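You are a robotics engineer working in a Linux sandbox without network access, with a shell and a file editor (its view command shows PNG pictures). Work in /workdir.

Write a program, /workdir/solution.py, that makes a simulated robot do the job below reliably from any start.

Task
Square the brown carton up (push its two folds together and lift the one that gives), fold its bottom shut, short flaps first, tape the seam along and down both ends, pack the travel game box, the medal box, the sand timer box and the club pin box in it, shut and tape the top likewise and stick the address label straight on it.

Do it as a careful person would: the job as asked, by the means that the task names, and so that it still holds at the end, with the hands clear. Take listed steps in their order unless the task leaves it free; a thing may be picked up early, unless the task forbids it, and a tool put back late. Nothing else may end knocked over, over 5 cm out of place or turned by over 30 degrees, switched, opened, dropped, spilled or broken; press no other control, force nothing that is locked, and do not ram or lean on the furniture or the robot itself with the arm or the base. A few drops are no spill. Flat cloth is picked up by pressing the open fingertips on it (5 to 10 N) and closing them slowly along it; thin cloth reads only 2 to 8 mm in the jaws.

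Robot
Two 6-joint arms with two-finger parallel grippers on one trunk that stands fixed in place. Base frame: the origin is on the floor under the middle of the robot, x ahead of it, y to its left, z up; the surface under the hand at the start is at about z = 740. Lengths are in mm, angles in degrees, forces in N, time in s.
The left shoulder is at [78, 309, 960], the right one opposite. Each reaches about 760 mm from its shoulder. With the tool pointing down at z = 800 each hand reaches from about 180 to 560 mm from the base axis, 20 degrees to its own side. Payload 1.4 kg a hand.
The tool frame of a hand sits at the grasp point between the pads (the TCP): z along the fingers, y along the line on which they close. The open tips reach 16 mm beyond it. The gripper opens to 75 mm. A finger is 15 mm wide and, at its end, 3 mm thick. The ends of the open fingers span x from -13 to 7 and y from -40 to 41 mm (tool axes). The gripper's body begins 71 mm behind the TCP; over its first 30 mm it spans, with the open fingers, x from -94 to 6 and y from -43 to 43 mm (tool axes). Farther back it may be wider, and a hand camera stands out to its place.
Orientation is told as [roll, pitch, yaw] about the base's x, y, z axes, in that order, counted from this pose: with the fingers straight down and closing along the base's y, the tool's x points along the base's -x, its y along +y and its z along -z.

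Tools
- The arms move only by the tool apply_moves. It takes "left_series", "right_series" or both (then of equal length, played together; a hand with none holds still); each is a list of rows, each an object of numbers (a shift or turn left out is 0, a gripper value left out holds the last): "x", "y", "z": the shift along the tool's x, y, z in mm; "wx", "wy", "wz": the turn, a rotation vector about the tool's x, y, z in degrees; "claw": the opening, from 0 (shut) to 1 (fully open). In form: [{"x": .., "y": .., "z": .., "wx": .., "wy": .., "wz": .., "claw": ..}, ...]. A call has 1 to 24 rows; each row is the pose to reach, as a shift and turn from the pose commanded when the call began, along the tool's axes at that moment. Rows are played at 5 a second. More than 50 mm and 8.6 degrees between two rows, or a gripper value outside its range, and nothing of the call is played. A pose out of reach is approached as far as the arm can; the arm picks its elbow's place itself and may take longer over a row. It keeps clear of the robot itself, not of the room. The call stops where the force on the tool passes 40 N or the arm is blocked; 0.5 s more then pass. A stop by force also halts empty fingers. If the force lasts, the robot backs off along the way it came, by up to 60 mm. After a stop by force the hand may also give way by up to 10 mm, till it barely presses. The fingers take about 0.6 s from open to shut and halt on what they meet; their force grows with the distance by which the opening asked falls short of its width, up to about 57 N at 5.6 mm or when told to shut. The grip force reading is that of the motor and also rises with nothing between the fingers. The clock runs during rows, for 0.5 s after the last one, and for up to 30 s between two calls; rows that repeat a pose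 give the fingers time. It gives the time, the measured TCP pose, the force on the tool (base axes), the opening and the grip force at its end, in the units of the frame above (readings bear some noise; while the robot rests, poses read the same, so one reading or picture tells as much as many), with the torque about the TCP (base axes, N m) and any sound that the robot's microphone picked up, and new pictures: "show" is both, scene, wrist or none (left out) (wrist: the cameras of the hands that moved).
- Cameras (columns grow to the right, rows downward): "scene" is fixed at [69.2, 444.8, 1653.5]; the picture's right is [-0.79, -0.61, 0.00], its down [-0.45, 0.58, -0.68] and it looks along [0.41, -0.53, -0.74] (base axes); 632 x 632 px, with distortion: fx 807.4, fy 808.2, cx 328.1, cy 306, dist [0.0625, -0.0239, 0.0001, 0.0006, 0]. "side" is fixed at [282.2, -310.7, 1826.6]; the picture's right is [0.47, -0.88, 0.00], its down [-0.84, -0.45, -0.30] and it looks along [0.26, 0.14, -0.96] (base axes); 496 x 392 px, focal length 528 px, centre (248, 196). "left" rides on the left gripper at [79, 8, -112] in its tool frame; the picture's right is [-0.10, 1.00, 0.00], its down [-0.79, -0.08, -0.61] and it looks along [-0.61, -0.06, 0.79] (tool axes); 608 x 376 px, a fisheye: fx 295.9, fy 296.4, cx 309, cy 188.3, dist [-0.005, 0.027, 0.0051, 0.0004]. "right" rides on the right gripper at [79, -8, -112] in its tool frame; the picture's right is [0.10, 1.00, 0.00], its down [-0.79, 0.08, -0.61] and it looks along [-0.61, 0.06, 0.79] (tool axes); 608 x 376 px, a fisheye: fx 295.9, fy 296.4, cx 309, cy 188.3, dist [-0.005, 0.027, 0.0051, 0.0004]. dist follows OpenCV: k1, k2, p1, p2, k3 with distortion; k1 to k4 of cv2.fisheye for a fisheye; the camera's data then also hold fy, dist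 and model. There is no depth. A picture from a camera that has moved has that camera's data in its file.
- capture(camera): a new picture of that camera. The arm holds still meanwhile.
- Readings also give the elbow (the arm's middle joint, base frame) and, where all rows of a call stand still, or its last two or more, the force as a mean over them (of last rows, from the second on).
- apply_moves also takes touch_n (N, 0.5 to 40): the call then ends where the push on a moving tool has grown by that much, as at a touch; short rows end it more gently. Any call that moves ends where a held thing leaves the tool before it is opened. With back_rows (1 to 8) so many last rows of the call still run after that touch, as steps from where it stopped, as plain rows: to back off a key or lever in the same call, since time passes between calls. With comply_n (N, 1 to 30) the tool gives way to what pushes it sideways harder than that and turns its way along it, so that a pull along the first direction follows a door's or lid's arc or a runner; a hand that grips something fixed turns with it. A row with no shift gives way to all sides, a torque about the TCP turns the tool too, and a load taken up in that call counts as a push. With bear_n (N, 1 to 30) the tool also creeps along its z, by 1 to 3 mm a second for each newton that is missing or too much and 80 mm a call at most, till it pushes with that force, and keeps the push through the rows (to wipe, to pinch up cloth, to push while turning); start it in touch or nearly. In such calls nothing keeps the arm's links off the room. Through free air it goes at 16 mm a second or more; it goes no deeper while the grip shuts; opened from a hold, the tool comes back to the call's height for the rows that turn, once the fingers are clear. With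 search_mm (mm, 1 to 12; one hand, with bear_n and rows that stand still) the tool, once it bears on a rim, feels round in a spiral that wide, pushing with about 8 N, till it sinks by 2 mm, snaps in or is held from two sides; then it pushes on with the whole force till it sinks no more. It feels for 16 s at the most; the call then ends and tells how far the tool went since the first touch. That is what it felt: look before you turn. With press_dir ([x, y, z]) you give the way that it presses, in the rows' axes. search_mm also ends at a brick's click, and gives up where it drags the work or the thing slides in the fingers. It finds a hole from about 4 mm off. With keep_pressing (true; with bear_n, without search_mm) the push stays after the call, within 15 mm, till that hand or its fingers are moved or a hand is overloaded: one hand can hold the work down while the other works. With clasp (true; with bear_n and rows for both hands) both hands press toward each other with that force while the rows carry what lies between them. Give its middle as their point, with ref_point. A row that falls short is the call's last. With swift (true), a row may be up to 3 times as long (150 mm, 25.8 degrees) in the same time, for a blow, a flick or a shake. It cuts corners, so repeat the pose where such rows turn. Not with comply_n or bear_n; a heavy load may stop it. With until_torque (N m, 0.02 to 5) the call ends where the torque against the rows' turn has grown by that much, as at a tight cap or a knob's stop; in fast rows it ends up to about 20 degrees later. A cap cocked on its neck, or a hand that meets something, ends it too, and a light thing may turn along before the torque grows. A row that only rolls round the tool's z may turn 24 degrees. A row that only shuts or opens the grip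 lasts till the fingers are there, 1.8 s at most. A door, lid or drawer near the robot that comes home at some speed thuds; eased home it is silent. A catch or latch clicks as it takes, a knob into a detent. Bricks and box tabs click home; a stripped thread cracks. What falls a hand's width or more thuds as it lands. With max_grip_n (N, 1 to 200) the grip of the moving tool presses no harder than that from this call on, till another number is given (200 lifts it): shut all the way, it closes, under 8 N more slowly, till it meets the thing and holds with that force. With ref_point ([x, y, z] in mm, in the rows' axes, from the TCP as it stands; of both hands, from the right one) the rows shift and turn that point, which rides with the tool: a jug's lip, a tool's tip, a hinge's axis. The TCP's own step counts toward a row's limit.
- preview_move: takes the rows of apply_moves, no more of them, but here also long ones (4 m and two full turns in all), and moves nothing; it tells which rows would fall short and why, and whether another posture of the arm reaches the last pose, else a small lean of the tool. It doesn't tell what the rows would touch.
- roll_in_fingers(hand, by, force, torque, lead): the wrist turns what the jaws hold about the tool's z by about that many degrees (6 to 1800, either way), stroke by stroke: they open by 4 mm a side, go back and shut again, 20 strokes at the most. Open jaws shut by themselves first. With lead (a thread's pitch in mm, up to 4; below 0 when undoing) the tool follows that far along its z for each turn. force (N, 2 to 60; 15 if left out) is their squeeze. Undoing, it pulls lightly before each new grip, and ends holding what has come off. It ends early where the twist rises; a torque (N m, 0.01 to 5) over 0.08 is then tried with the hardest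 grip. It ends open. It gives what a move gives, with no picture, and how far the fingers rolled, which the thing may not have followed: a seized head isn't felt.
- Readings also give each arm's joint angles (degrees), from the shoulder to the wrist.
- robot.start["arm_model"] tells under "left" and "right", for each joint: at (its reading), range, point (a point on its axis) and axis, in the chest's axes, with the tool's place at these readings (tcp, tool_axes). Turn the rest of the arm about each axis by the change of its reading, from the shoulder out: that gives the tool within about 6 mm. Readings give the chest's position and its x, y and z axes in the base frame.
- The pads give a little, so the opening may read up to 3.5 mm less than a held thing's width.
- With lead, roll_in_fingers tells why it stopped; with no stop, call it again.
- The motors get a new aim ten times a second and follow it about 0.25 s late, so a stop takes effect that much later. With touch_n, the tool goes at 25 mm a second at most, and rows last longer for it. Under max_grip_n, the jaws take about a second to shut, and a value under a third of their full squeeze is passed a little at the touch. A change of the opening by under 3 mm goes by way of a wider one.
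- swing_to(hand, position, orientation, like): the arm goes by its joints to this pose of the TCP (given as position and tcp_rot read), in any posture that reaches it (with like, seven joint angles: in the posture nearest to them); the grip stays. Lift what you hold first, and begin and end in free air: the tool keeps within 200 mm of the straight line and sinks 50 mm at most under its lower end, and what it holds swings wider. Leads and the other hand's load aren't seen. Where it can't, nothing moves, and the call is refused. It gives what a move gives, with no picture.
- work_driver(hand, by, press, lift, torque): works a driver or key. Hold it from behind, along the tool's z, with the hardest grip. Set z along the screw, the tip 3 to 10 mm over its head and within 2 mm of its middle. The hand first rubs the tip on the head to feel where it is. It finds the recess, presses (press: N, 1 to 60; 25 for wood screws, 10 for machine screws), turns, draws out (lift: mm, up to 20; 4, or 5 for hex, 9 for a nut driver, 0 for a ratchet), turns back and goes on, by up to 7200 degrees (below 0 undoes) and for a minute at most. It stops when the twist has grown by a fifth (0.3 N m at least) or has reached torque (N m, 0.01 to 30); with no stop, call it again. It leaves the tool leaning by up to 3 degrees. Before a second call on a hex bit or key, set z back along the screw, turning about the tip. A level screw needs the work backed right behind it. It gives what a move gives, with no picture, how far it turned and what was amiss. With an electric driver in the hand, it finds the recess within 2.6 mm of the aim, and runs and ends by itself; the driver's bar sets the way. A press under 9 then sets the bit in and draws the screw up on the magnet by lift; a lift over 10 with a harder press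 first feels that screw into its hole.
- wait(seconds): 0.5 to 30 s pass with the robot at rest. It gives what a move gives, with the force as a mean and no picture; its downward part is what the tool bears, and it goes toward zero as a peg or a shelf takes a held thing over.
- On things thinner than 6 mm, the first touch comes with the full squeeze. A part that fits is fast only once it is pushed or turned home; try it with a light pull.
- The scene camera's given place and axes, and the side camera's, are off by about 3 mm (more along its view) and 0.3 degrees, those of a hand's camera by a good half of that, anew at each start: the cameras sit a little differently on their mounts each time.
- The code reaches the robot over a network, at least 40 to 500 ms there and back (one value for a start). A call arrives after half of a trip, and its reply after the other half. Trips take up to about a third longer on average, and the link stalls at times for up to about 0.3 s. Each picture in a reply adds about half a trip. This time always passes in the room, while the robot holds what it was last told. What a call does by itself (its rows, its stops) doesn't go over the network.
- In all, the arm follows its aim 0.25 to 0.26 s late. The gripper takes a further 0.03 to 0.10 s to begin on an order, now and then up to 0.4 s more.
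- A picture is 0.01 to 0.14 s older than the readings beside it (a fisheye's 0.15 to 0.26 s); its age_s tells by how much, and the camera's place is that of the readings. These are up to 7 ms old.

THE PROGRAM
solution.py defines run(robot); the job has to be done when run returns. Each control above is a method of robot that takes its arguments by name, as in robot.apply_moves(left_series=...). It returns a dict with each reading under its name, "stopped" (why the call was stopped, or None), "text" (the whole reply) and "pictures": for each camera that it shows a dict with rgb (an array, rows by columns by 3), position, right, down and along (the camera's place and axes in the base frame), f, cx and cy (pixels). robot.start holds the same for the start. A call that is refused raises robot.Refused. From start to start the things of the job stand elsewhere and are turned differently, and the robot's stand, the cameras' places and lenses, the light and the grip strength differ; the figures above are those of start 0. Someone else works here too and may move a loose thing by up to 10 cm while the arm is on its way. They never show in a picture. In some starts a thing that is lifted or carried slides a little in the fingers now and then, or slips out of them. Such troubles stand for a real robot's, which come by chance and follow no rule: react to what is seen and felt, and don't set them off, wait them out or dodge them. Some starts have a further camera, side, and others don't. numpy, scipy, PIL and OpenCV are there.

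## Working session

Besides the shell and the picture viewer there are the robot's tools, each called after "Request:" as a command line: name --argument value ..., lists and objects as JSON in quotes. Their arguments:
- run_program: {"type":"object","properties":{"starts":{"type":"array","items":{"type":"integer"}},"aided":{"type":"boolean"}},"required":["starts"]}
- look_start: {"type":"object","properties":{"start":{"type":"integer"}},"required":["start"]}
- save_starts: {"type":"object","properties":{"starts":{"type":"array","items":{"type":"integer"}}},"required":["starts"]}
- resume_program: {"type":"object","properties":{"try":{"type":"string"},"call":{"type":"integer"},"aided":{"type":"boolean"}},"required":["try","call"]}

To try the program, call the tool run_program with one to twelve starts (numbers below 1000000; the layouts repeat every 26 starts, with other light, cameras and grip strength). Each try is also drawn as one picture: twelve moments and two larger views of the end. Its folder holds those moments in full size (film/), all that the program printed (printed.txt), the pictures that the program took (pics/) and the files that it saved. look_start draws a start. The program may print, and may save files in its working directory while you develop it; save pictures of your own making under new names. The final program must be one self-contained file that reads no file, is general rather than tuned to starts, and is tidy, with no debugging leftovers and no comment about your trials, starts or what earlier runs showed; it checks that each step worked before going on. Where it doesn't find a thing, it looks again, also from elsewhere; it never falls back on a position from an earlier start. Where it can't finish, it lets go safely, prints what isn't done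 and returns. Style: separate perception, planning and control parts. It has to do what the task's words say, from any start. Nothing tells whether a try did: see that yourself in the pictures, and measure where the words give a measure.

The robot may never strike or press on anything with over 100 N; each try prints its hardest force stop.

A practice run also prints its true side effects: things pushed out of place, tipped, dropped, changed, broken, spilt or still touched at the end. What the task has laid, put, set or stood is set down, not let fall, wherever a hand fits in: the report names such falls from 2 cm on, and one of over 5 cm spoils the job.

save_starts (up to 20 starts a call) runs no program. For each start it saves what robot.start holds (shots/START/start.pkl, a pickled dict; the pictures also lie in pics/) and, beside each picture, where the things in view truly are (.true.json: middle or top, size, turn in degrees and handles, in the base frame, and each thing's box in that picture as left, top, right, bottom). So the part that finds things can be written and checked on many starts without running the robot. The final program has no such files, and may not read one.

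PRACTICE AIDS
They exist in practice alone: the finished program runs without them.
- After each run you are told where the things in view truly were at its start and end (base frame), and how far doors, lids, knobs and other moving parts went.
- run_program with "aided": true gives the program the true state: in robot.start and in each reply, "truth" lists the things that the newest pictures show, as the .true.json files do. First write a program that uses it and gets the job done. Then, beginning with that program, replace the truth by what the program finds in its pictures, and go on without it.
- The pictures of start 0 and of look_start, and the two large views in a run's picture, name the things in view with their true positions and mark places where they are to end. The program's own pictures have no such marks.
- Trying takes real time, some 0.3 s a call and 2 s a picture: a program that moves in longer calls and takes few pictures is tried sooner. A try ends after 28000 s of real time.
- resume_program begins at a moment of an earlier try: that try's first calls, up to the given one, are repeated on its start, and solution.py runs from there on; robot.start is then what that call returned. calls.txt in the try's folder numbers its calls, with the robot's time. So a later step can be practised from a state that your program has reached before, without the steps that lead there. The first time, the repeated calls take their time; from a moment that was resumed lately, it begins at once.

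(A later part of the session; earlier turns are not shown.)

```bash
cd /workdir; cat p/a_geometry.py p/b_things.py
```

```text
"""Set up a flat carton, tape its bottom, pack four boxes, tape its top and label it.

Lengths are in mm, angles in degrees, forces in N. Poses are 4 x 4 matrices in the base frame.
The file has five parts: models, perception, planning, control and the job itself.
"""
import itertools
import math
from collections import namedtuple

import cv2
import numpy as np
from scipy.spatial.distance import cdist
from scipy.spatial.transform import Rotation


class Trouble(Exception):
    """A step could not be planned or did not work."""


# =============================================================================
# MODELS: geometry
# =============================================================================
X, Y, Z = np.eye(3)
FINGERS_DOWN = np.diag([-1.0, 1.0, -1.0])


def vec(*values):
    return np.array(values, float)


def sin(degrees):
    return np.sin(np.radians(degrees))


def cos(degrees):
    return np.cos(np.radians(degrees))


def norm(v):
    return np.linalg.norm(v, axis=-1)


def unit(v):
    return np.asarray(v, float) / (norm(v)[..., None] + 1e-12)


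def wrap(degrees, period=360.0):
    return (degrees + period / 2) % period - period / 2


def heading(v):
    return math.degrees(math.atan2(v[1], v[0]))


def level(degrees):
    """The level direction with this heading."""
    return np.stack([cos(degrees), sin(degrees), 0 * cos(degrees)], -1)


def mix(u, v, degrees):
    """The direction u, turned by this angle toward v."""
    return cos(degrees)[..., None] * u + sin(degrees)[..., None] * v


def rotation(vector):
    return cv2.Rodrigues(np.radians(np.asarray(vector, float)))[0]


def rotation_vector(R):
    return Rotation.from_matrix(R[..., :3, :3]).as_rotvec(degrees=True)


def angle_between(A, B):
    """The angle between two orientations (or stacks of them)."""
    trace = (A[..., :3, :3] * B[..., :3, :3]).sum((-1, -2))
    return np.degrees(np.arccos(np.clip((trace - 1) / 2, -1, 1)))


def axes(z, x=None, y=None):
    """The orientation with this z axis and with its x (or y) axis near the given one."""
    z = unit(z)
    x = np.cross(y, z) if x is None else np.asarray(x, float)
    x = unit(x - (x * z).sum(-1, keepdims=True) * z)
    return np.stack(np.broadcast_arrays(x, np.cross(z, x), z), -1)


def pose(p=(0, 0, 0), R=np.eye(3)):
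    T = np.zeros(np.broadcast_shapes(np.shape(p)[:-1], R.shape[:-2]) + (4, 4))
    T[..., :3, :3], T[..., :3, 3], T[..., 3, 3] = R, p, 1
    return T


def on_table(x, y, z, yaw):
    return pose([x, y, z], rotation(yaw * Z))


def inv(T):
    return pose(-T[:3, :3].T @ T[:3, 3], T[:3, :3].T)


def apply(T, points):
    """Points carried by a pose; a stack of poses gives a stack of point sets."""
    points = np.asarray(points, float)
    moved = np.atleast_2d(points) @ np.swapaxes(T[..., :3, :3], -1, -2) + T[..., None, :3, 3]
    return moved[..., 0, :] if points.ndim == 1 else moved


def shifted(T, shift):
    return pose(T[..., :3, 3] + shift, T[..., :3, :3])


def blend(A, B, share):
    R = A[:3, :3] @ rotation(share * rotation_vector(A[:3, :3].T @ B[:3, :3]))
    return pose((1 - share) * A[:3, 3] + share * B[:3, 3], R)


def distance(A, B):
    return norm(A[..., :3, 3] - B[..., :3, 3])


def grid(*ranges):
    """All combinations of the given values, one array for each range."""
    return [a.ravel().astype(float) for a in np.meshgrid(*ranges, indexing="ij")]


Box = namedtuple("Box", "T half round", defaults=[False])       # a round box is a cylinder about its z


def rod(a, b, radius, step):
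    """Balls (x, y, z, radius) along a line."""
    count = math.ceil(norm(np.subtract(b, a)) / step) + 1
    return np.column_stack([np.linspace(a, b, count), np.full(count, radius)])


def placed(T, balls):
    centres = apply(T, balls[:, :3])
    return np.concatenate([centres, np.broadcast_to(balls[:, 3:], centres.shape[:-1] + (1,))], -1)


def room_to_boxes(balls, boxes, far=80.0):
    """For each set of balls, its least distance to the boxes, up to far."""
    room = np.full(balls.shape[:-2], far)
    centres, radii = balls[..., :3].astype(np.float32), balls[..., 3].astype(np.float32)
    flat = centres.reshape(-1, 3)
    low, high = flat.min(0) - far - radii.max(), flat.max(0) + far + radii.max()
    for T, half, _ in boxes:
        extent = np.abs(T[:3, :3]) @ half
        if np.any(T[:3, 3] - extent > high) or np.any(T[:3, 3] + extent < low):
            continue
        R = T[:3, :3].astype(np.float32)
        a, b, c = np.abs(R.T @ flat.T - np.float32(T[:3, 3] @ R)[:, None]) - np.float32(half)[:, None]
        outside = np.sqrt(np.maximum(a, 0) ** 2 + np.maximum(b, 0) ** 2 + np.maximum(c, 0) ** 2)
        signed = outside + np.minimum(np.maximum(np.maximum(a, b), c), 0)
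        room = np.minimum(room, (signed.reshape(radii.shape) - radii).min(-1))
    return room


def room_to_balls(balls, others, far=80.0):
    """For each set of balls, its least distance to some other balls, up to far."""
    flat = balls.reshape(-1, 4)
    reach = far + flat[:, 3].max() + others[:, 3:]
    near = others[np.all((others[:, :3] > flat[:, :3].min(0) - reach) & (others[:, :3] < flat[:, :3].max(0) + reach), 1)]
    if not len(near):
        return np.full(balls.shape[:-2], far)
    gaps = (cdist(flat[:, :3], near[:, :3]) - near[:, 3]).min(1) - flat[:, 3]
    return np.minimum(far, gaps.reshape(balls.shape[:-1]).min(-1))


# =============================================================================
# MODELS: the robot
# =============================================================================
HANDS = ("left", "right")
OTHER = {"left": "right", "right": "left"}
SIDE = {"left": 1.0, "right": -1.0}
ARM_BASE = {hand: vec(60, 300 * side, 960) for hand, side in SIDE.items()}
SHOULDER_OUT, UPPER_ARM, WRIST_LINK, CROOK = 20.0, 264.0, 74.0, 60.0
FOREARM, FOREARM_BEND = math.hypot(245, CROOK), math.degrees(math.atan2(CROOK, 245))
WRIST_IN_TOOL = vec(-44, 0, -166.3)
JOINT_LOW, JOINT_HIGH = vec(-148, -88, 18, -88, 2, -118), vec(173, 118, 175, 88, 178, 118)
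FULL_OPENING = 75.0
TIP = vec(-1.5, 0, 17)                                          # the end of the shut fingers
TABLE = 740.0
TRUNK = Box(pose([0, 0, 858]), vec(140, 410, 46))
TABLE_TOP = Box(pose([0, 0, TABLE - 200]), vec(2000, 2000, 200))


def joint_angles(hand, T):
    """The joint angles for tool poses; NaN out of reach."""
    R, z = T[..., :3, :3], T[..., :3, 2]
    wrist = T[..., :3, 3] + R @ WRIST_IN_TOOL - ARM_BASE[hand]
    azimuth = np.degrees(np.arctan2(wrist[..., 1], wrist[..., 0]))
    out = level(azimuth)
    aside = np.degrees(np.arcsin(np.clip((z * level(azimuth + 90)).sum(-1), -1, 1)))
    pitch = np.degrees(np.arctan2(z[..., 2], (z * out).sum(-1)))
    ahead = norm(wrist[..., :2]) - SHOULDER_OUT - WRIST_LINK * cos(pitch)
    above = wrist[..., 2] - WRIST_LINK * sin(pitch)
    cosine = (ahead ** 2 + above ** 2 - UPPER_ARM ** 2 - FOREARM ** 2) / (2 * UPPER_ARM * FOREARM)
    bend = np.degrees(np.arccos(np.where(np.abs(cosine) <= 1, cosine, np.nan)))
    upper = np.degrees(np.arctan2(above, ahead) + np.arctan2(FOREARM * sin(bend), UPPER_ARM + FOREARM * cosine))
    unrolled = mix(out, Z, pitch - 90)
    roll = np.degrees(np.arctan2((R[..., 0] * np.cross(z, unrolled)).sum(-1), (R[..., 0] * unrolled).sum(-1)))
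    side = SIDE[hand]
    return np.stack([-side * azimuth, 90 - upper, bend + FOREARM_BEND, wrap(upper - bend - FOREARM_BEND - pitch),
                     90 + side * aside, -side * roll], -1)


def joint_margin(q):
    """Degrees left to the nearest joint limit; negative out of reach."""
    return np.nan_to_num(np.minimum(q - JOINT_LOW, JOINT_HIGH - q).min(-1), nan=-90.0)


class Posture:
    """An arm at some joint angles (or at a stack of them)."""

    def __init__(self, hand, q):
        self.side = SIDE[hand]
        out, self.normal = level(-self.side * q[..., 0]), level(90 - self.side * q[..., 0])
        upper = 90 - q[..., 1]
        fore = upper - q[..., 2]
        pitch = fore - q[..., 3]
        self.base = ARM_BASE[hand] + 0 * out
        self.shoulder = self.base + SHOULDER_OUT * out
        self.elbow = self.shoulder + UPPER_ARM * mix(out, Z, upper)
        self.crook = self.elbow + CROOK * mix(out, Z, fore + 90)
        self.hinge = self.elbow + FOREARM * mix(out, Z, fore + FOREARM_BEND)
        self.link, self.over = mix(out, Z, pitch), mix(out, Z, pitch + 90)
        self.wrist = self.hinge + WRIST_LINK * self.link
        z = mix(self.link, self.normal, self.side * (q[..., 4] - 90))
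        R = axes(z, x=mix(-self.over, np.cross(self.over, z), -self.side * q[..., 5]))
        self.tool = pose(self.wrist - R @ WRIST_IN_TOOL, R)

    def joint_lines(self):
        """A point on each joint's axis, and that axis."""
        points = [self.base, self.shoulder, self.elbow, self.hinge, self.wrist, self.wrist]
        lines = [-self.side * Z + 0 * self.base, self.normal, self.normal, self.normal, self.side * self.over,
                 -self.side * self.tool[..., :3, 2]]
        return np.stack(points, -2), np.stack(lines, -2)

    def levers(self, point):
        """How far a point of the tool moves for each radian of each joint."""
        points, lines = self.joint_lines()
        return np.cross(lines, apply(self.tool, point)[..., None, :] - points)

    def balls(self):
        rods = [(0.75 * self.shoulder + 0.25 * self.elbow, self.elbow, 42, 5), (self.crook, self.hinge, 38, 8),
                (self.wrist + 40 * self.over, self.wrist + 75 * self.over, 34, 2),
                (self.hinge, self.hinge + 50 * self.over + 40 * self.link, 36, 3)]
        return np.stack([np.concatenate([a + (b - a) * share, np.full_like(a[..., :1], radius)], -1)
                         for a, b, radius, count in rods for share in np.linspace(0, 1, count)], -2)


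# A finger that closes toward -y, in slices: z, least x, greatest x, thickness.
FINGER_SLICES = [(17, -7, 4, 3), (8, -14, 4.5, 5.5), (0, -20, 5, 8), (-12, -31, 5.5, 11.5), (-25, -42, 6, 15),
                 (-35, -56, 7, 18), (-45, -70, 7.5, 21), (-54, -94, 8, 24)]
FINGER = np.vstack([rod((x0, y, z), (x1, y, z), 0, 21) for z, x0, x1, thick in FINGER_SLICES for y in (0, thick)])
RAIL = rod((-86, 0, -68), (0, 0, -68), 8, 22)
PALM = np.vstack([rod((x, -33, -76), (x, 33, -76), 12, 22) for x in (-83, -56, -30, -3)]
                 + [rod((-44, 0, -112), (-44, 0, -185), 30, 25), rod((-10, 0, -120), (65, 0, -120), 7, 15)])
MIRROR = vec(1, -1, 1, 1)


def finger_points(opening):
    finger = FINGER + [0, opening / 2, 0, 0]
    return finger, finger * MIRROR


def palm_balls(hand, opening):
    rail = RAIL + [0, max(35.0, opening / 2 + 16), 0, 0]
    return np.vstack([rail, rail * MIRROR, PALM, [[85, 8 * SIDE[hand], -117, 17]]])


def hand_balls(hand, opening):
    """The hand's shape in its tool frame."""
    return np.vstack([*finger_points(opening), palm_balls(hand, opening)])


def whole_arm(hand, q, shape):
    """The balls of an arm with this shape at its end."""
    posture = Posture(hand, q)
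    return np.concatenate([placed(posture.tool, shape), posture.balls()], -2)


def room_of(hand, q, shape, boxes, other_arm=()):
    """For each row of joint angles, the least distance of the arm from boxes, from itself and from the other arm."""
    balls = whole_arm(hand, q, shape)
    end, upper_arm = balls[:, :len(shape)][:, shape[:, 3] > 0], balls[:, len(shape):len(shape) + 5]
    gaps = norm(end[:, :, None, :3] - upper_arm[:, None, :, :3]) - end[:, :, None, 3] - upper_arm[:, None, :, 3]
    room = np.minimum(gaps.min((1, 2)) - 6, room_to_balls(end, rod(ARM_BASE[hand] - 60 * Z, ARM_BASE[hand] + 20 * Z, 66, 20)))
    if len(other_arm):
        room = np.minimum(room, room_to_balls(balls, other_arm) - 8)
    return np.minimum(room, room_to_boxes(balls, boxes))


# =============================================================================
# MODELS: the things of the job
# =============================================================================
RIGID = ("x", "y", "z", "rx", "ry", "rz")


class Thing:
    """A pose, and the angles of whatever bends."""

    def __init__(self, T, angles=None):
        self.T, self.angles = T, angles or {}

    def changed(self, **fields):
        twin = object.__new__(type(self))
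        twin.__dict__.update(self.__dict__, **fields)
        return twin

    def bent(self, angles):
        return self.changed(angles={**self.angles, **angles})

    def nudged(self, steps):
        """The thing after small steps along or about its own axes (RIGID) and of its angles."""
        motion = [steps.get(key, 0.0) for key in RIGID]
        thing = self.bent({key: self.angles[key] + step for key, step in steps.items() if key not in RIGID})
        thing.T = self.T @ pose(motion[:3], rotation(motion[3:]))
        return thing

    @property
    def centre(self):
        return self.T[:3, 3]

    @property
    def yaw(self):
        return heading(self.T[:3, 0])

    def parts(self):
        """Its boxes in its own frame."""
        raise NotImplementedError

    def boxes(self):
        return [box._replace(T=self.T @ box.T) for box in self.parts()]

    def obstacles(self):
        return self.boxes()


# The carton's inner length and width, its board, and the length of its flaps.
LENGTH, WIDTH, BOARD, FLAP = 220.0, 150.0, 3.5, 74.5
WALLS = ("near", "right", "far", "left")
SHORT, LONG = ("left", "right"), ("far", "near")
HALF_WALL = {"near": 50.5, "far": 50.5, "left": 47.0, "right": 47.0}
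UPPER, LOWER = 1, -1
HALF_LENGTH = LENGTH / 2 + BOARD


class Carton(Thing):
    """Its frame is level when it rests, in the middle of the tube, with x along the long walls to the right.

    Standing, the tube's axis is z and the flaps (wall, UPPER) are on top. Lying, the "near" wall is on the
    table and the UPPER flaps point along y. "skew" is the angle between a long and a short wall.
    """

    def __init__(self, x, y, yaw):
        super().__init__(on_table(x, y, 0, yaw), {"skew": 2.0, **{(w, e): 0.0 for w in WALLS for e in (UPPER, LOWER)}})
        self.lying = True
        self.T = self.resting().T

    def panels(self):
        """Walls and flaps by name, as boxes in the carton's frame; a panel's z points inward."""
        across = WIDTH / 2 * level(self.angles["skew"])
        corners = [LENGTH / 2 * a * X + b * across for a, b in ((-1, -1), (1, -1), (1, 1), (-1, 1))]
        tube = pose(R=np.column_stack([X, Z, Y]) if self.lying else np.eye(3))
        panels = {}
        for wall, a, b in zip(WALLS, corners, corners[1:] + corners[:1]):
            along, half, height = tube[:3, :3] @ unit(b - a), norm(b - a) / 2, HALF_WALL[wall]
            inward = tube[:3, :3] @ vec(a[1] - b[1], b[0] - a[0], 0) / (2 * half)
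            middle, up = tube[:3, :3] @ (a + b) / 2, tube[:3, 2]
            panels[wall] = Box(pose(middle - inward * BOARD / 2, np.column_stack([along, up, inward])),
                               vec(half, height, BOARD / 2))
            for end in (UPPER, LOWER):
                c, s = cos(self.angles[wall, end]), sin(self.angles[wall, end])
                out, face = c * end * up + s * inward, c * inward - s * end * up
                panels[wall, end] = Box(pose(middle + end * height * up + out * FLAP / 2 - face * BOARD / 2,
                                             np.column_stack([along, out, face])), vec(half - 2.5, FLAP / 2, BOARD / 2))
        return panels

    def parts(self):
        return list(self.panels().values())

    def resting(self):
        """The carton level on the table, with its middle where it is."""
        depth = max(np.abs(box.T[2, :3]) @ box.half - box.T[2, 3] for box in self.parts())
        return self.changed(T=on_table(*self.centre[:2], TABLE + depth, self.yaw))

    def at(self, x, y, yaw):
        return self.changed(T=on_table(x, y, self.centre[2], yaw))

    def skewed(self, skew):
        """The lying carton at another skew, with its lowest wall where it is."""
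        slide = WIDTH / 2 * (cos(skew) - cos(self.angles["skew"]))
        return self.nudged({"x": slide}).bent({"skew": skew}).resting()

    def rolled(self):
        """The carton after a quarter turn about its length, with its near side going up."""
        if self.lying:
            flaps = {(wall, -end): self.angles[wall, end] for wall in WALLS for end in (UPPER, LOWER)}
            return self.changed(lying=False).bent(flaps).resting()
        opposite = {"near": "far", "far": "near", "left": "left", "right": "right"}
        flaps = {(opposite[wall], end): self.angles[wall, end] for wall in WALLS for end in (UPPER, LOWER)}
        return self.changed(lying=True).bent({**flaps, "skew": 180 - self.angles["skew"]}).resting()

    def folded(self, walls, angle, end=UPPER):
        return self.bent({(wall, end): angle for wall in walls})

    def flap_point(self, wall, angle, radius):
        """A point on the outside of an upper flap at this angle, the way out along the flap, and the way into it."""
        T = self.T @ self.folded([wall], angle).panels()[wall, UPPER].T
        return apply(T, [0, radius - FLAP / 2, -BOARD / 2]), T[:3, 1], T[:3, 2]

    @property
    def lid(self):
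        """The height of the standing carton when it is shut."""
        return self.centre[2] + HALF_WALL["near"] + BOARD


class Item(Thing):
    """One of the boxes to pack; x runs along its longer level side."""

    SIZES = {"travel game box": (115, 52, 34), "medal box": (56, 50, 26), "sand timer box": (85, 34, 34),
             "club pin box": (60, 40, 24)}

    def __init__(self, name, T, size=None):
        super().__init__(T)
        self.name, self.size = name, vec(*(size or self.SIZES[name]))

    def parts(self):
        return [Box(pose(), self.size / 2)]


class Gun(Thing):
    """The tape gun. It lies on its side with x toward the roller and the tape's way out on its -y side."""

    ROLLER, ROLLER_RADIUS = vec(141, -50, 0), 12.5
    HEIGHT, HANDLE_WIDTH, WEIGHT, MASS_CENTRE = 29.0, 22.0, 4.2, vec(20, 0, 0)
    ROLL, HANDLE = vec(37, 7, 0), vec(-86, -17, 0)
    BALLS = np.vstack([rod((-140, -17, 0), (-20, -17, 0), 20, 20), rod((60, -30, 0), (115, -35, 0), 28, 20),
                       [[*(vec(37, 7, 0) + 30 * level(a)), 29] for a in range(0, 360, 45)],
                       rod((141, -50, -18), (141, -50, 18), 12.5, 18)])

    def parts(self):
        return [Box(pose(self.HANDLE), vec(64, 11, 16)), Box(pose(self.ROLL), vec(55, 55, 24), True),
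                Box(pose(self.ROLL + 24 * Z), vec(37, 37, 1), True), Box(pose(self.ROLLER), vec(12.5, 12.5, 26), True)]

    def obstacles(self):
        return self.boxes() + [Box(self.T @ pose([95, -30, 0]), vec(50, 28, 29))]


class Label(Thing):
    """The address label; x runs along its length, away from its free end."""

    HALF, HEIGHT, OVERHANG = vec(48, 32, 0.2), 75.0, 24.0

    def parts(self):
        return [Box(pose(), self.HALF)]

    def feeder(self):
        """The feeder that the label lies on."""
        return Box(self.T @ pose([35, 0, -self.HEIGHT / 2 - 0.5]), vec(59, 60, self.HEIGHT / 2))

    def obstacles(self):
        return [self.feeder()]


CELL = 5.0
MAP_X, MAP_Y = np.arange(150, 900, CELL), np.arange(-850, 500, CELL)


class Table(namedtuple("Table", "edge bare walls")):
    """The x of the front edge, a map of the top (true where nothing unknown is), and boxes round what stands there."""

    def holds(self, points):
        """Whether the table is bare under each set of points."""
        i = np.clip((points[..., 0] - MAP_X[0]) / CELL, 0, len(MAP_X) - 1).astype(int)
        j = np.clip((points[..., 1] - MAP_Y[0]) / CELL, 0, len(MAP_Y) - 1).astype(int)
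        return (self.bare[i, j] & (points[..., 0] > self.edge)).all(-1)
```

```bash
cd /workdir; cat p/c_perception.py
```

```text
# =============================================================================
# PERCEPTION: pictures
# =============================================================================
# Colours by u = log(red / green), v = log(blue / green) and the brightest channel.
COLOURS = {
    "green": lambda u, v, bright: (u < -0.22) & (v < 0.1) & (bright > 25),
    "blue": lambda u, v, bright: (v > 0.18) & (u < 0) & (bright > 25),
    "red": lambda u, v, bright: (u > 0.55) & (u > 0.35 - 0.75 * v) & (bright > 35),
    "yellow": lambda u, v, bright: (v < -0.68) & (u < 0.08 - 0.23 * v) & (bright > 50),
    "orange": lambda u, v, bright: (v < -0.66) & (u > 0.08 - 0.23 * v) & (u < 0.35 - 0.75 * v) & (bright > 60),
    "brown": lambda u, v, bright: (v < -0.17) & (v > -1.0) & (u > 0.03) & (u < 0.65) & (bright > 25),
    "white": lambda u, v, bright: (np.abs(u) < 0.16) & (np.abs(v) < 0.2) & (bright > 130),
    "black": lambda u, v, bright: (np.abs(u) < 0.3) & (np.abs(v) < 0.4) & (bright < 85),
}
ITEM_COLOURS = {"travel game box": "green", "medal box": "blue", "sand timer box": "yellow", "club pin box": "red"}
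DIRECTIONS = 8


class Calibration:
    """For each camera: how far its arm's six joints are off their readings, and how far it is off its mount."""

    HAND_SPREAD = vec(1.5, 1.5, 1.5, 3, 3, 4, 1.5, 1.5, 1.5, 0.17, 0.17, 0.17)
    FIXED_SPREAD = vec(*[1e-3] * 6, 3, 3, 5, 0.3, 0.3, 0.3)

    def __init__(self):
        self.errors = {camera: np.zeros(12) for camera in (*HANDS, "scene", "side")}

    def spread(self, camera):
        return self.HAND_SPREAD if camera in HANDS else self.FIXED_SPREAD

    def joints(self, hand):
        return self.errors[hand][:6]


class View:
    """One picture, with its camera and the robot's state when it was taken."""

    def __init__(self, camera, picture, joints, shapes, calibration):
        self.camera, self.joints, self.shapes, self.calibration = camera, joints, shapes, calibration
        self.rgb = np.asarray(picture["rgb"])
        self.size = vec(self.rgb.shape[1], self.rgb.shape[0])
        self.focal, self.centre = vec(picture["f"], picture.get("fy", picture["f"])), vec(picture["cx"], picture["cy"])
        self.dist = np.asarray(picture.get("dist", np.zeros(5)), float)
        self.fisheye = picture.get("model") == "fisheye"
        self.mount = pose(picture["position"], axes(picture["along"], x=picture["right"]))
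        if camera in HANDS:
            self.mount = inv(Posture(camera, joints[camera]).tool) @ self.mount
        self.own_error = np.zeros(6)
        self.log = cv2.GaussianBlur(np.log(self.rgb.astype(np.float32) + 20), (0, 0), 1.0)
        self.masks, self.edge_maps = {}, None
        self.update()

    def camera_pose(self, joint_errors):
        error = self.calibration.errors[self.camera][6:] + self.own_error
        T = self.mount @ pose(error[:3], rotation(error[3:]))
        return Posture(self.camera, self.joints[self.camera] + joint_errors).tool @ T if self.camera in HANDS else T

    def update(self, remask=True):
        """Follow a change of the calibration."""
        self.T = self.camera_pose(self.calibration.errors[self.camera][:6])
        self.eye = self.T[:3, 3]
        if remask:
            self.blind = self.robot_mask()

    def project(self, points, T=None):
        """The pixels of points; far outside the picture for what lies behind the camera."""
        T = self.T if T is None else T
        x, y, z = np.moveaxis((points - T[..., None, :3, 3]) @ T[..., :3, :3], -1, 0)
        k = self.dist
        if self.fisheye:
            r = np.hypot(x, y) + 1e-9
            angle = np.arctan2(r, z)
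            a2 = np.minimum(angle * angle, 2.0)
            scale = angle * (1 + a2 * (k[0] + a2 * (k[1] + a2 * (k[2] + a2 * k[3])))) / r
            u, v = x * scale, y * scale
        else:
            x, y = x / np.maximum(z, 1.0), y / np.maximum(z, 1.0)
            r2 = np.minimum(x * x + y * y, 1.0)
            scale = 1 + r2 * (k[0] + r2 * (k[1] + r2 * k[4]))
            u = x * scale + 2 * k[2] * x * y + k[3] * (r2 + 2 * x * x)
            v = y * scale + 2 * k[3] * x * y + k[2] * (r2 + 2 * y * y)
        return np.stack([u, v], -1) * self.focal + self.centre - 0.5

    def pixels_per_mm(self, points):
        return self.focal[0] / norm(points - self.eye)

    def robot_mask(self):
        """Where the robot hides the room, and the picture's rim."""
        mask = np.zeros(self.rgb.shape[:2], np.uint8)
        for hand in HANDS:
            posture = Posture(hand, self.joints[hand] + self.calibration.joints(hand))
            opening, held = self.shapes[hand]
            for finger in finger_points(opening):
                pixels = self.project(apply(posture.tool, finger[:, :3]))
                if np.all(np.abs(pixels - self.centre) < 1.2 * self.size):
                    cv2.fillConvexPoly(mask, cv2.convexHull(pixels.astype(np.int32)), 1)
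            balls = np.vstack([placed(posture.tool, np.vstack([palm_balls(hand, opening), held])), posture.balls()])
            balls = balls[(balls[:, :3] - self.eye) @ self.T[:3, 2] > balls[:, 3]]
            radii = (balls[:, 3] + (2 if hand == self.camera else 10)) * self.pixels_per_mm(balls[:, :3])
            for pixel, radius in zip(self.project(balls[:, :3]), radii):
                cv2.circle(mask, (int(pixel[0]), int(pixel[1])), int(1.1 * radius), 1, -1)
        if self.fisheye:
            mask[cv2.erode(np.uint8(self.rgb.max(2) < 12), np.ones((7, 7), np.uint8)) > 0] = 1
        mask[[0, -1]] = mask[:, [0, -1]] = 1
        return cv2.dilate(mask, np.ones((11, 11), np.uint8)) > 0

    def lookup(self, pixels):
        """Rows and columns of pixels, and which of them show the room."""
        index = np.clip(pixels + 0.5, 0, self.size - 1).astype(np.int32)
        rows, columns = index[..., 1], index[..., 0]
        return rows, columns, ~self.blind[rows, columns]

    def coloured(self, colour):
        if colour not in self.masks:
            smooth = cv2.GaussianBlur(self.rgb, (0, 0), 1.0).astype(np.float32)
            red, green, blue = np.moveaxis(np.log(smooth + 5), -1, 0)
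            mask = np.uint8(COLOURS[colour](red - green, blue - green, smooth.max(2)))
            self.masks[colour] = cv2.morphologyEx(mask, cv2.MORPH_CLOSE, np.ones((7, 7), np.uint8)) > 0
        return self.masks[colour]

    def edge_distances(self):
        """For each direction, how far each pixel is from an edge that runs that way."""
        if self.edge_maps is None:
            dx, dy = (cv2.Sobel(self.log, cv2.CV_32F, a, b) * 125 for a, b in ((1, 0), (0, 1)))
            edges = cv2.Canny(dx.astype(np.int16), dy.astype(np.int16), 18, 32, L2gradient=True) > 0
            across = np.degrees(np.arctan2(2 * (dx * dy).sum(2), (dx * dx - dy * dy).sum(2))) / 2
            self.edge_maps = np.stack([
                np.uint8(np.minimum(250, cv2.distanceTransform(
                    np.uint8(~edges | (np.abs(wrap(across - 180 * k / DIRECTIONS, 180)) > 22)), cv2.DIST_L2, 3) * 4))
                for k in range(DIRECTIONS)])
        return self.edge_maps

    def normals(self, points, directions):
        """In the picture, the unit normals of edges through these points."""
        run = unit(self.project(points + directions) - self.project(points))
        return np.stack([run[:, 1], -run[:, 0]], -1)

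    def edge_score(self, pixels, normals, slack):
        """How well edges expected at these pixels (a set or a stack of sets) are borne out, within slack pixels."""
        rows, columns, seen = self.lookup(pixels)
        kind = np.round(np.arctan2(normals[:, 1], normals[:, 0]) / math.pi * DIRECTIONS).astype(int) % DIRECTIONS
        miss = self.edge_distances()[kind, rows, columns] / (4 * slack)
        return (seen * (np.maximum(0, 1 - miss * miss) - 0.25)).sum(-1)

    def colour_score(self, pixels, colour):
        rows, columns, seen = self.lookup(pixels)
        return (seen * (self.coloured(colour)[rows, columns] - 0.5)).sum(-1)

    def nearest_edges(self, pixels, normals, radius):
        """How far along its normal the best edge lies from each pixel; NaN where there is none."""
        steps = np.arange(-radius - 1.5, radius + 1.6, 0.5)
        line = pixels[:, None] + normals[:, None] * steps[:, None]
        sideways = normals[:, None, ::-1] * [1, -1]
        profile = sum(cv2.remap(self.log, np.float32(line + aside * sideways), None, cv2.INTER_LINEAR,
                                borderMode=cv2.BORDER_REPLICATE) for aside in (-1.5, 0, 1.5)) / 3
        strength = norm(profile[:, 4:] - profile[:, :-4])
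        before, here, after = strength[:, :-2], strength[:, 1:-1], strength[:, 2:]
        steps = steps[3:-3]
        peaks = (here >= before) & (here > after) & (here > 0.055) & self.lookup(line[:, 3:-3])[2]
        merit = peaks * np.minimum(here, 0.2) * np.exp(-(steps / radius) ** 2)
        best = np.arange(len(pixels)), merit.argmax(1)
        fraction = (before - after)[best] / np.minimum((before - 2 * here + after)[best], -1e-6)
        return np.where(merit[best] > 0, steps[best[1]] + 0.25 * fraction, np.nan)


# =============================================================================
# PERCEPTION: matching shapes to pictures
# =============================================================================
def box_outline(box, eye, step):
    """Points and directions, in a box's frame, along the edges that show from the eye."""
    eye, half = apply(inv(box.T), eye), box.half
    points, directions = [np.zeros((0, 3))], [np.zeros((0, 3))]
    if box.round:
        radial = level(np.arange(0, 360, math.degrees(step / half[0])))
        for end in (-1, 1):
            shown = radial[(radial @ eye > half[0]) | (end * eye[2] > half[2])]
            if end * eye[2] > 0 or half[2] > 4:
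                points.append(shown * half[0] + end * half[2] * Z)
                directions.append(np.cross(Z, shown))
        return np.vstack(points), np.vstack(directions)
    for k, sign_i, sign_j in itertools.product(range(3), (-1, 1), (-1, 1)):
        i, j, count = (k + 1) % 3, (k + 2) % 3, int(2 * half[k] / step)
        faces = int(sign_i * eye[i] > half[i]) + int(sign_j * eye[j] > half[j])
        if count > 1 and (faces == 1 or (faces == 2 and min(half[i], half[j]) > 4)):
            line = np.tile(half, (count, 1))
            line[:, k] *= (2 * np.arange(count) + 1) / count - 1
            line[:, [i, j]] *= sign_i, sign_j
            points.append(line)
            directions.append(np.tile(np.eye(3)[k], (count, 1)))
    return np.vstack(points), np.vstack(directions)


def hidden(boxes, eye, points):
    """Which points some box hides from the eye."""
    frames = np.array([box.T for box in boxes])
    halves = np.array([box.half * ([0.8, 0.8, 1] if box.round else 1) - 0.15 for box in boxes])[:, None]
    start = (eye - frames[:, None, :3, 3]) @ frames[:, :3, :3]
    way = (points - eye) @ frames[:, :3, :3] + 1e-9
    a, b = (-halves - start) / way, (halves - start) / way
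    enter, leave = np.minimum(a, b).max(2), np.maximum(a, b).min(2)
    return np.any((enter < leave) & (enter < 0.999) & (leave > 0), 0)


Outline = namedtuple("Outline", "points directions parts")


def outline(thing, view, screens=(), pitch=7.0):
    """The visible edges of a thing, sampled about every pitch pixels. Screens are boxes that may hide them."""
    boxes = thing.boxes()
    edges = [box_outline(box, view.eye, np.clip(pitch / view.pixels_per_mm(box.T[:3, 3]), 3, 2 * pitch)) for box in boxes]
    points = np.vstack([apply(box.T, p) for box, (p, _) in zip(boxes, edges)])
    directions = np.vstack([d @ box.T[:3, :3].T for box, (_, d) in zip(boxes, edges)])
    parts = np.concatenate([np.full(len(p), i) for i, (p, _) in enumerate(edges)])
    shown = ~hidden([*boxes, *screens], view.eye, points)
    for i, box in enumerate(boxes):
        if not box.round:
            shown &= (parts == i) | np.any(np.abs(apply(inv(box.T), points)) > box.half + 0.3, 1)
    return Outline(points[shown], directions[shown], parts[shown])


def paint(thing):
    """Points on a thing, by the colour that they should have."""
    def patch(half, z=0.0, count=5):
        x, y = grid(*[np.linspace(-h, h, count) for h in half])
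        return np.column_stack([x, y, z + 0 * x])

    if isinstance(thing, Item):
        spots = {ITEM_COLOURS[thing.name]: patch(thing.size[:2] / 2 - 4, thing.size[2] / 2 - 2)}
    elif isinstance(thing, Gun):
        ring = Gun.ROLL + 24 * Z + 46 * level(np.arange(0, 360, 20))
        spots = {"orange": ring, "red": np.vstack([Gun.HANDLE + patch((55, 4), 12), Gun.ROLL + patch((18, 18), 25, 3)])}
    elif isinstance(thing, Label):
        beside = [[x, y, -1] for x in range(0, 90, 15) for y in (-46, 46)] + [[70, y, -1] for y in range(-30, 31, 12)]
        spots = {"white": patch(Label.HALF[:2] - 4), "black": np.array(beside, float)}
    else:
        spots = {"brown": np.vstack([apply(box.T, patch(0.7 * box.half[:2], count=2)) for box in thing.parts()])}
    return {colour: apply(thing.T, points) for colour, points in spots.items()}


def scores(thing, views, shifts, slack, screens=()):
    """How well the views bear the thing out at each of these shifts, within slack mm."""
    total = np.zeros(len(shifts))
    spots = paint(thing)
    for view in views:
        points, directions, _ = outline(thing, view, screens, pitch=10.0)
        total += view.edge_score(view.project(points + shifts[:, None]), view.normals(points, directions),
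                                 1.5 + slack * view.pixels_per_mm(points))
        total += sum(view.colour_score(view.project(p + shifts[:, None]), colour) for colour, p in spots.items())
    return total


def sweep(thing, views, reach, step, turns, screens=()):
    """The thing where it matches best, shifted by up to reach and turned by one of the turns; and its score."""
    x, y = grid(*[np.arange(-reach, reach + 0.1, step)] * 2)
    shifts = np.column_stack([x, y, 0 * x])[np.hypot(x, y) <= reach + step / 2]
    options = [thing.nudged({"rz": turn}) for turn in turns]
    table = np.array([scores(option, views, shifts, step, screens) for option in options])
    i, j = np.unravel_index(table.argmax(), table.shape)
    return options[i].changed(T=shifted(options[i].T, shifts[j])), table[i, j]


def best_of(options, views, slack, screens=()):
    return max(options, key=lambda option: scores(option, views, np.zeros((1, 3)), slack, screens)[0])


def edge_equations(thing, keys, view, radius, screens):
    """Misses of a thing's edges in a view, and their slopes for the thing's keys and the camera's twelve errors."""
    points, directions, parts = outline(thing, view, screens)
    seen = view.lookup(view.project(points))[2]
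    points, directions, parts = points[seen], directions[seen], parts[seen]
    if not len(points):
        return np.zeros(0), np.zeros((0, len(keys))), np.zeros((0, 12))
    pixels, normals = view.project(points), view.normals(points, directions)
    pull = np.column_stack([((view.project(points + 0.1 * e) - pixels) * normals).sum(1) * 10 for e in np.eye(3)])
    back = np.array([inv(box.T) for box in thing.boxes()])
    by_thing = np.zeros((len(points), len(keys)))
    for column, key in enumerate(keys):
        motion = (np.array([box.T for box in thing.nudged({key: 0.1}).boxes()]) @ back)[parts]
        moved = np.einsum("nij,nj->ni", motion[:, :3, :3], points) + motion[:, :3, 3]
        by_thing[:, column] = ((moved - points) * pull).sum(1) * 10
    by_camera = np.zeros((len(points), 12))
    by_camera[:, 6:9] = -pull @ view.T[:3, :3]
    by_camera[:, 9:] = -np.radians(np.cross(points - view.eye, pull) @ view.T[:3, :3])
    if view.camera in HANDS:
        anchors, lines = Posture(view.camera, view.joints[view.camera] + view.calibration.joints(view.camera)).joint_lines()
        by_camera[:, :6] = -np.radians((np.cross(points[:, None] - anchors, pull[:, None]) * lines).sum(2))
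    return view.nearest_edges(pixels, normals, radius), by_thing, by_camera


def refine(things, spreads, views, radii, screens=(), calibrate=False):
    """Least squares on the edges of things in all views.

    spreads tells for each thing what may change, and by about how much. With calibrate, the cameras' errors are
    fitted along with them.
    """
    things = list(things)
    cameras = sorted({view.camera for view in views})
    calibration = views[0].calibration
    priors = [vec(*spread.values()) for spread in spreads]
    priors += [calibration.spread(camera) if calibrate else np.full(12, 1e-4) for camera in cameras]
    priors += [np.repeat((1.0, 0.2) if view.camera in HANDS else (0.7, 0.06), 3) for view in views]
    values = [0 * prior for prior in priors[:len(things)]]
    values += [calibration.errors[camera] * calibrate for camera in cameras] + [view.own_error for view in views]
    ends = np.cumsum([0] + [len(prior) for prior in priors])
    block = [slice(a, b) for a, b in zip(ends, ends[1:])]
    firmness, state = np.concatenate(priors) ** -2, np.concatenate(values)
    for radius in radii:
        misses, slopes = [], []
        for (i, thing), (k, view) in itertools.product(enumerate(things), enumerate(views)):
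            others = [box for other in things if other is not thing for box in other.boxes()]
            miss, by_thing, by_camera = edge_equations(thing, list(spreads[i]), view, radius, [*screens, *others])
            slope = np.zeros((len(miss), len(state)), np.float32)
            slope[:, block[i]], slope[:, block[k - len(views)]] = by_thing, by_camera[:, 6:]
            slope[:, block[len(things) + cameras.index(view.camera)]] = by_camera
            misses.append(miss[np.isfinite(miss)])
            slopes.append(slope[np.isfinite(miss)])
        miss, slope, step = np.concatenate(misses), np.vstack(slopes).astype(float), 0 * state
        for scale in np.maximum(1.0, radius / vec(1, 2, 3, 4)):
            weighted = slope.T * (0.15 / (1 + ((miss - slope @ step) / scale) ** 2) ** 2)
            step = np.linalg.solve(weighted @ slope + np.diag(firmness), weighted @ miss - firmness * state)
        state = state + step
        things = [thing.nudged(dict(zip(spread, step[block[i]]))) for i, (thing, spread) in enumerate(zip(things, spreads))]
        if calibrate:
            calibration.errors.update({camera: state[block[len(things) + i]] for i, camera in enumerate(cameras)})
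        for k, view in enumerate(views):
            view.own_error = state[block[k - len(views)]]
            view.update(remask=False)
    return things


def support(thing, views, screens=(), parts=None):
    """The share of a thing's visible outline (or of some of its parts') that lies on edges, and how much is visible."""
    found = visible = 0
    for view in views:
        points, directions, owners = outline(thing, view, screens)
        seen = view.lookup(view.project(points))[2] & (True if parts is None else np.isin(owners, parts))
        if seen.any():
            miss = view.nearest_edges(view.project(points[seen]), view.normals(points[seen], directions[seen]), 4)
            found += np.sum(np.abs(miss) < 1.2 + 0.8 * view.pixels_per_mm(points[seen]))
            visible += seen.sum()
    return found / max(visible, 1), visible


def align(hand, things, views):
    """A first guess at an arm's joint errors: those that put the things' outlines on the edges in its views."""
    views = [view for view in views if view.camera == hand]
    outlines = [[np.vstack(field) for field in zip(*(outline(thing, view, pitch=12.0)[:2] for thing in things))]
                for view in views]
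    random = np.random.default_rng(0)
    mean, covariance = np.zeros(6), np.diag(Calibration.HAND_SPREAD[:6] ** 2)
    for slack, count in ((16, 2000), (12, 600), (9, 400), (7, 300), (5, 300), (4, 300)):
        errors = random.multivariate_normal(mean, covariance, count)
        total = sum(view.edge_score(view.project(points, view.camera_pose(errors)), view.normals(points, directions), slack)
                    for view, (points, directions) in zip(views, outlines))
        elite = errors[np.argsort(-total)[:25]]
        mean, covariance = elite.mean(0), 1.3 * np.cov(elite.T)
    views[0].calibration.errors[hand][:6] = mean


# =============================================================================
# PERCEPTION: finding things
# =============================================================================
LEVEL_SPREAD = {"x": 15.0, "y": 15.0, "rz": 8.0}
FINE = (7, 5, 4, 3, 3)


def map_points(height):
    x, y = np.meshgrid(MAP_X, MAP_Y, indexing="ij")
    return np.stack([x, y, np.full(x.shape, height)], -1)


def colour_map(views, colour, height, screens=()):
    """Over the table at this height: the share of the views that show the colour; NaN where none sees."""
    hits = looks = 0
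    points = map_points(height)
    for view in views:
        rows, columns, seen = view.lookup(view.project(points))
        if screens:
            seen[seen] = ~hidden([box._replace(half=box.half + 5, round=False) for box in screens], view.eye, points[seen])
        hits, looks = hits + (seen & view.coloured(colour)[rows, columns]), looks + seen
    return np.where(looks > 0, hits / np.maximum(looks, 1), np.nan)


def peaks(chart, size, count):
    """The middles of the strongest blobs of about this size in a map."""
    smooth = cv2.GaussianBlur(np.float32(np.nan_to_num(chart)), (0, 0), size / 3 / CELL)
    top = (smooth == cv2.dilate(smooth, np.ones((9, 9), np.uint8))) & (smooth > max(0.08, 0.4 * smooth.max()))
    return [(MAP_X[i], MAP_Y[j]) for i, j in np.argwhere(top)[np.argsort(-smooth[top])[:count]]]


def tint(thing, views, screens=()):
    """The share of the visible spots on a thing that have its colours."""
    hits = looks = 0
    for view, (colour, points) in itertools.product(views, paint(thing).items()):
        rows, columns, seen = view.lookup(view.project(points))
        if screens:
            seen &= ~hidden(screens, view.eye, points)
        hits, looks = hits + (seen & view.coloured(colour)[rows, columns]).sum(), looks + seen.sum()
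    return hits / max(looks, 1)


def confirmed(guesses, views, reach, turns, spread=LEVEL_SPREAD, screens=()):
    """The best match near the guesses, refined; None if the views do not bear it out."""
    matches = sorted((sweep(guess, views, reach, 4, turns, screens) for guess in guesses), key=lambda match: -match[1])
    for match, _ in matches:
        thing, = refine([match], [spread], views, FINE, screens)
        share, visible = support(thing, views, screens)
        if share > 0.5 and visible > 15 and tint(thing, views, screens) > 0.33:
            return thing
    return None


def find_flat_carton(views):
    """The flat carton, anywhere on the table, with its longer top wall on the right."""
    middle = Carton(460, -240, -60)
    carton, _ = sweep(middle, views, 260, 13, range(-75, 76, 6))
    return confirmed([carton], views, 16, range(-6, 7, 2))


def find_gun(views, screens=()):
    top = TABLE + 2 * Gun.HEIGHT - 5
    hub, roll = (np.nan_to_num(colour_map(views, colour, top)) for colour in ("red", "orange"))
    chart = cv2.GaussianBlur(hub, (0, 0), 4) * cv2.GaussianBlur(roll, (0, 0), 8) * 8
    guesses = []
    for x, y in peaks(chart, 30, 2):
        turned = [Gun(on_table(x, y, TABLE + Gun.HEIGHT, yaw) @ pose(-Gun.ROLL)) for yaw in range(0, 360, 4)]
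        guesses.append(best_of(turned, views, 6, screens))
    return confirmed(guesses, views, 12, (-4, -2, 0, 2, 4), screens=screens)


def find_label(views, screens=()):
    height = TABLE + Label.HEIGHT
    white, black = (np.nan_to_num(colour_map(views, colour, height)) for colour in ("white", "black"))
    wood = np.nan_to_num(colour_map(views, "brown", height))
    chart = 40 * np.prod([cv2.GaussianBlur(m, (0, 0), size) for m, size in ((white, 4), (black, 10), (wood, 22))], 0)
    guesses = [sweep(Label(on_table(x, y, height, 0)), views, 40, 8, range(-60, 61, 8), screens)[0]
               for x, y in peaks(chart, 30, 3)]
    return confirmed(guesses, views, 8, (-4, -2, 0, 2, 4), {**LEVEL_SPREAD, "z": 2.0}, screens)


def find_item(name, views, screens=(), fallen=False):
    """A box lying anywhere on the table; a fallen one may lie on any face."""
    a, b, c = Item.SIZES[name]
    guesses = []
    for size in [(a, b, c), (a, c, b), (b, c, a)] if fallen else [(a, b, c)]:
        for x, y in peaks(colour_map(views, ITEM_COLOURS[name], TABLE + size[2] - 10, screens), size[1], 2):
            item = Item(name, on_table(x, y, TABLE + size[2] / 2, 0), size)
            guesses.append(sweep(item, views, 30, 6, range(0, 180, 10), screens)[0])
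    return confirmed(guesses, views, 4, (-4, 0, 4), screens=screens)


def find_table(views, screens):
    """The table's front edge, where its top is bare, and what stands at its back."""
    share = colour_map(views, "brown", TABLE, screens)
    bare = cv2.morphologyEx(np.uint8(~(share < 0.6)), cv2.MORPH_OPEN, np.ones((3, 3), np.uint8)) > 0
    ahead = (MAP_Y > -550) & (MAP_Y < 250)
    edge = MAP_X[np.argmax((share[:, ahead] > 0.5).sum(1) > 1.5 * (share[:, ahead] < 0.5).sum(1) + 10)]
    over_table = bare[(MAP_X > edge + 20) & (MAP_X < edge + 200)].mean(0) > 0.7
    covered = cv2.blur(np.float32((share < 0.7) & over_table), (5, 5)) > 0.5
    standing = cv2.morphologyEx(np.uint8(covered), cv2.MORPH_OPEN, np.ones((7, 15), np.uint8)) * (MAP_X > edge + 200)[:, None]
    walls = []
    for first in range(0, len(MAP_Y), 10):
        rows = standing[:, first:first + 10].any(1)
        if rows.any():
            walls.append(Box(pose([MAP_X[rows.argmax()] + 150, MAP_Y[first] + 22.5, TABLE]), vec(155, 30, 260)))
    return Table(edge, bare, walls)


def calibrate(views):
    """Fit the arms' and cameras' errors to views of the flat carton from many sides; give the carton."""
    fixed = [view for view in views if view.camera not in HANDS]
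    carton = find_flat_carton(fixed) or find_flat_carton(views)
    if carton is None:
        return None
    for hand in HANDS:
        align(hand, [carton], views)
    for radii in ((12, 9, 7), (7, 5, 4, 3)):
        for view in views:
            view.update()
        carton, = refine([carton], [LEVEL_SPREAD], views, radii, calibrate=True)
    agreed = all(support(carton, [view for view in views if view.camera == hand])[0] > 0.6 for hand in HANDS)
    return carton if agreed else None
```

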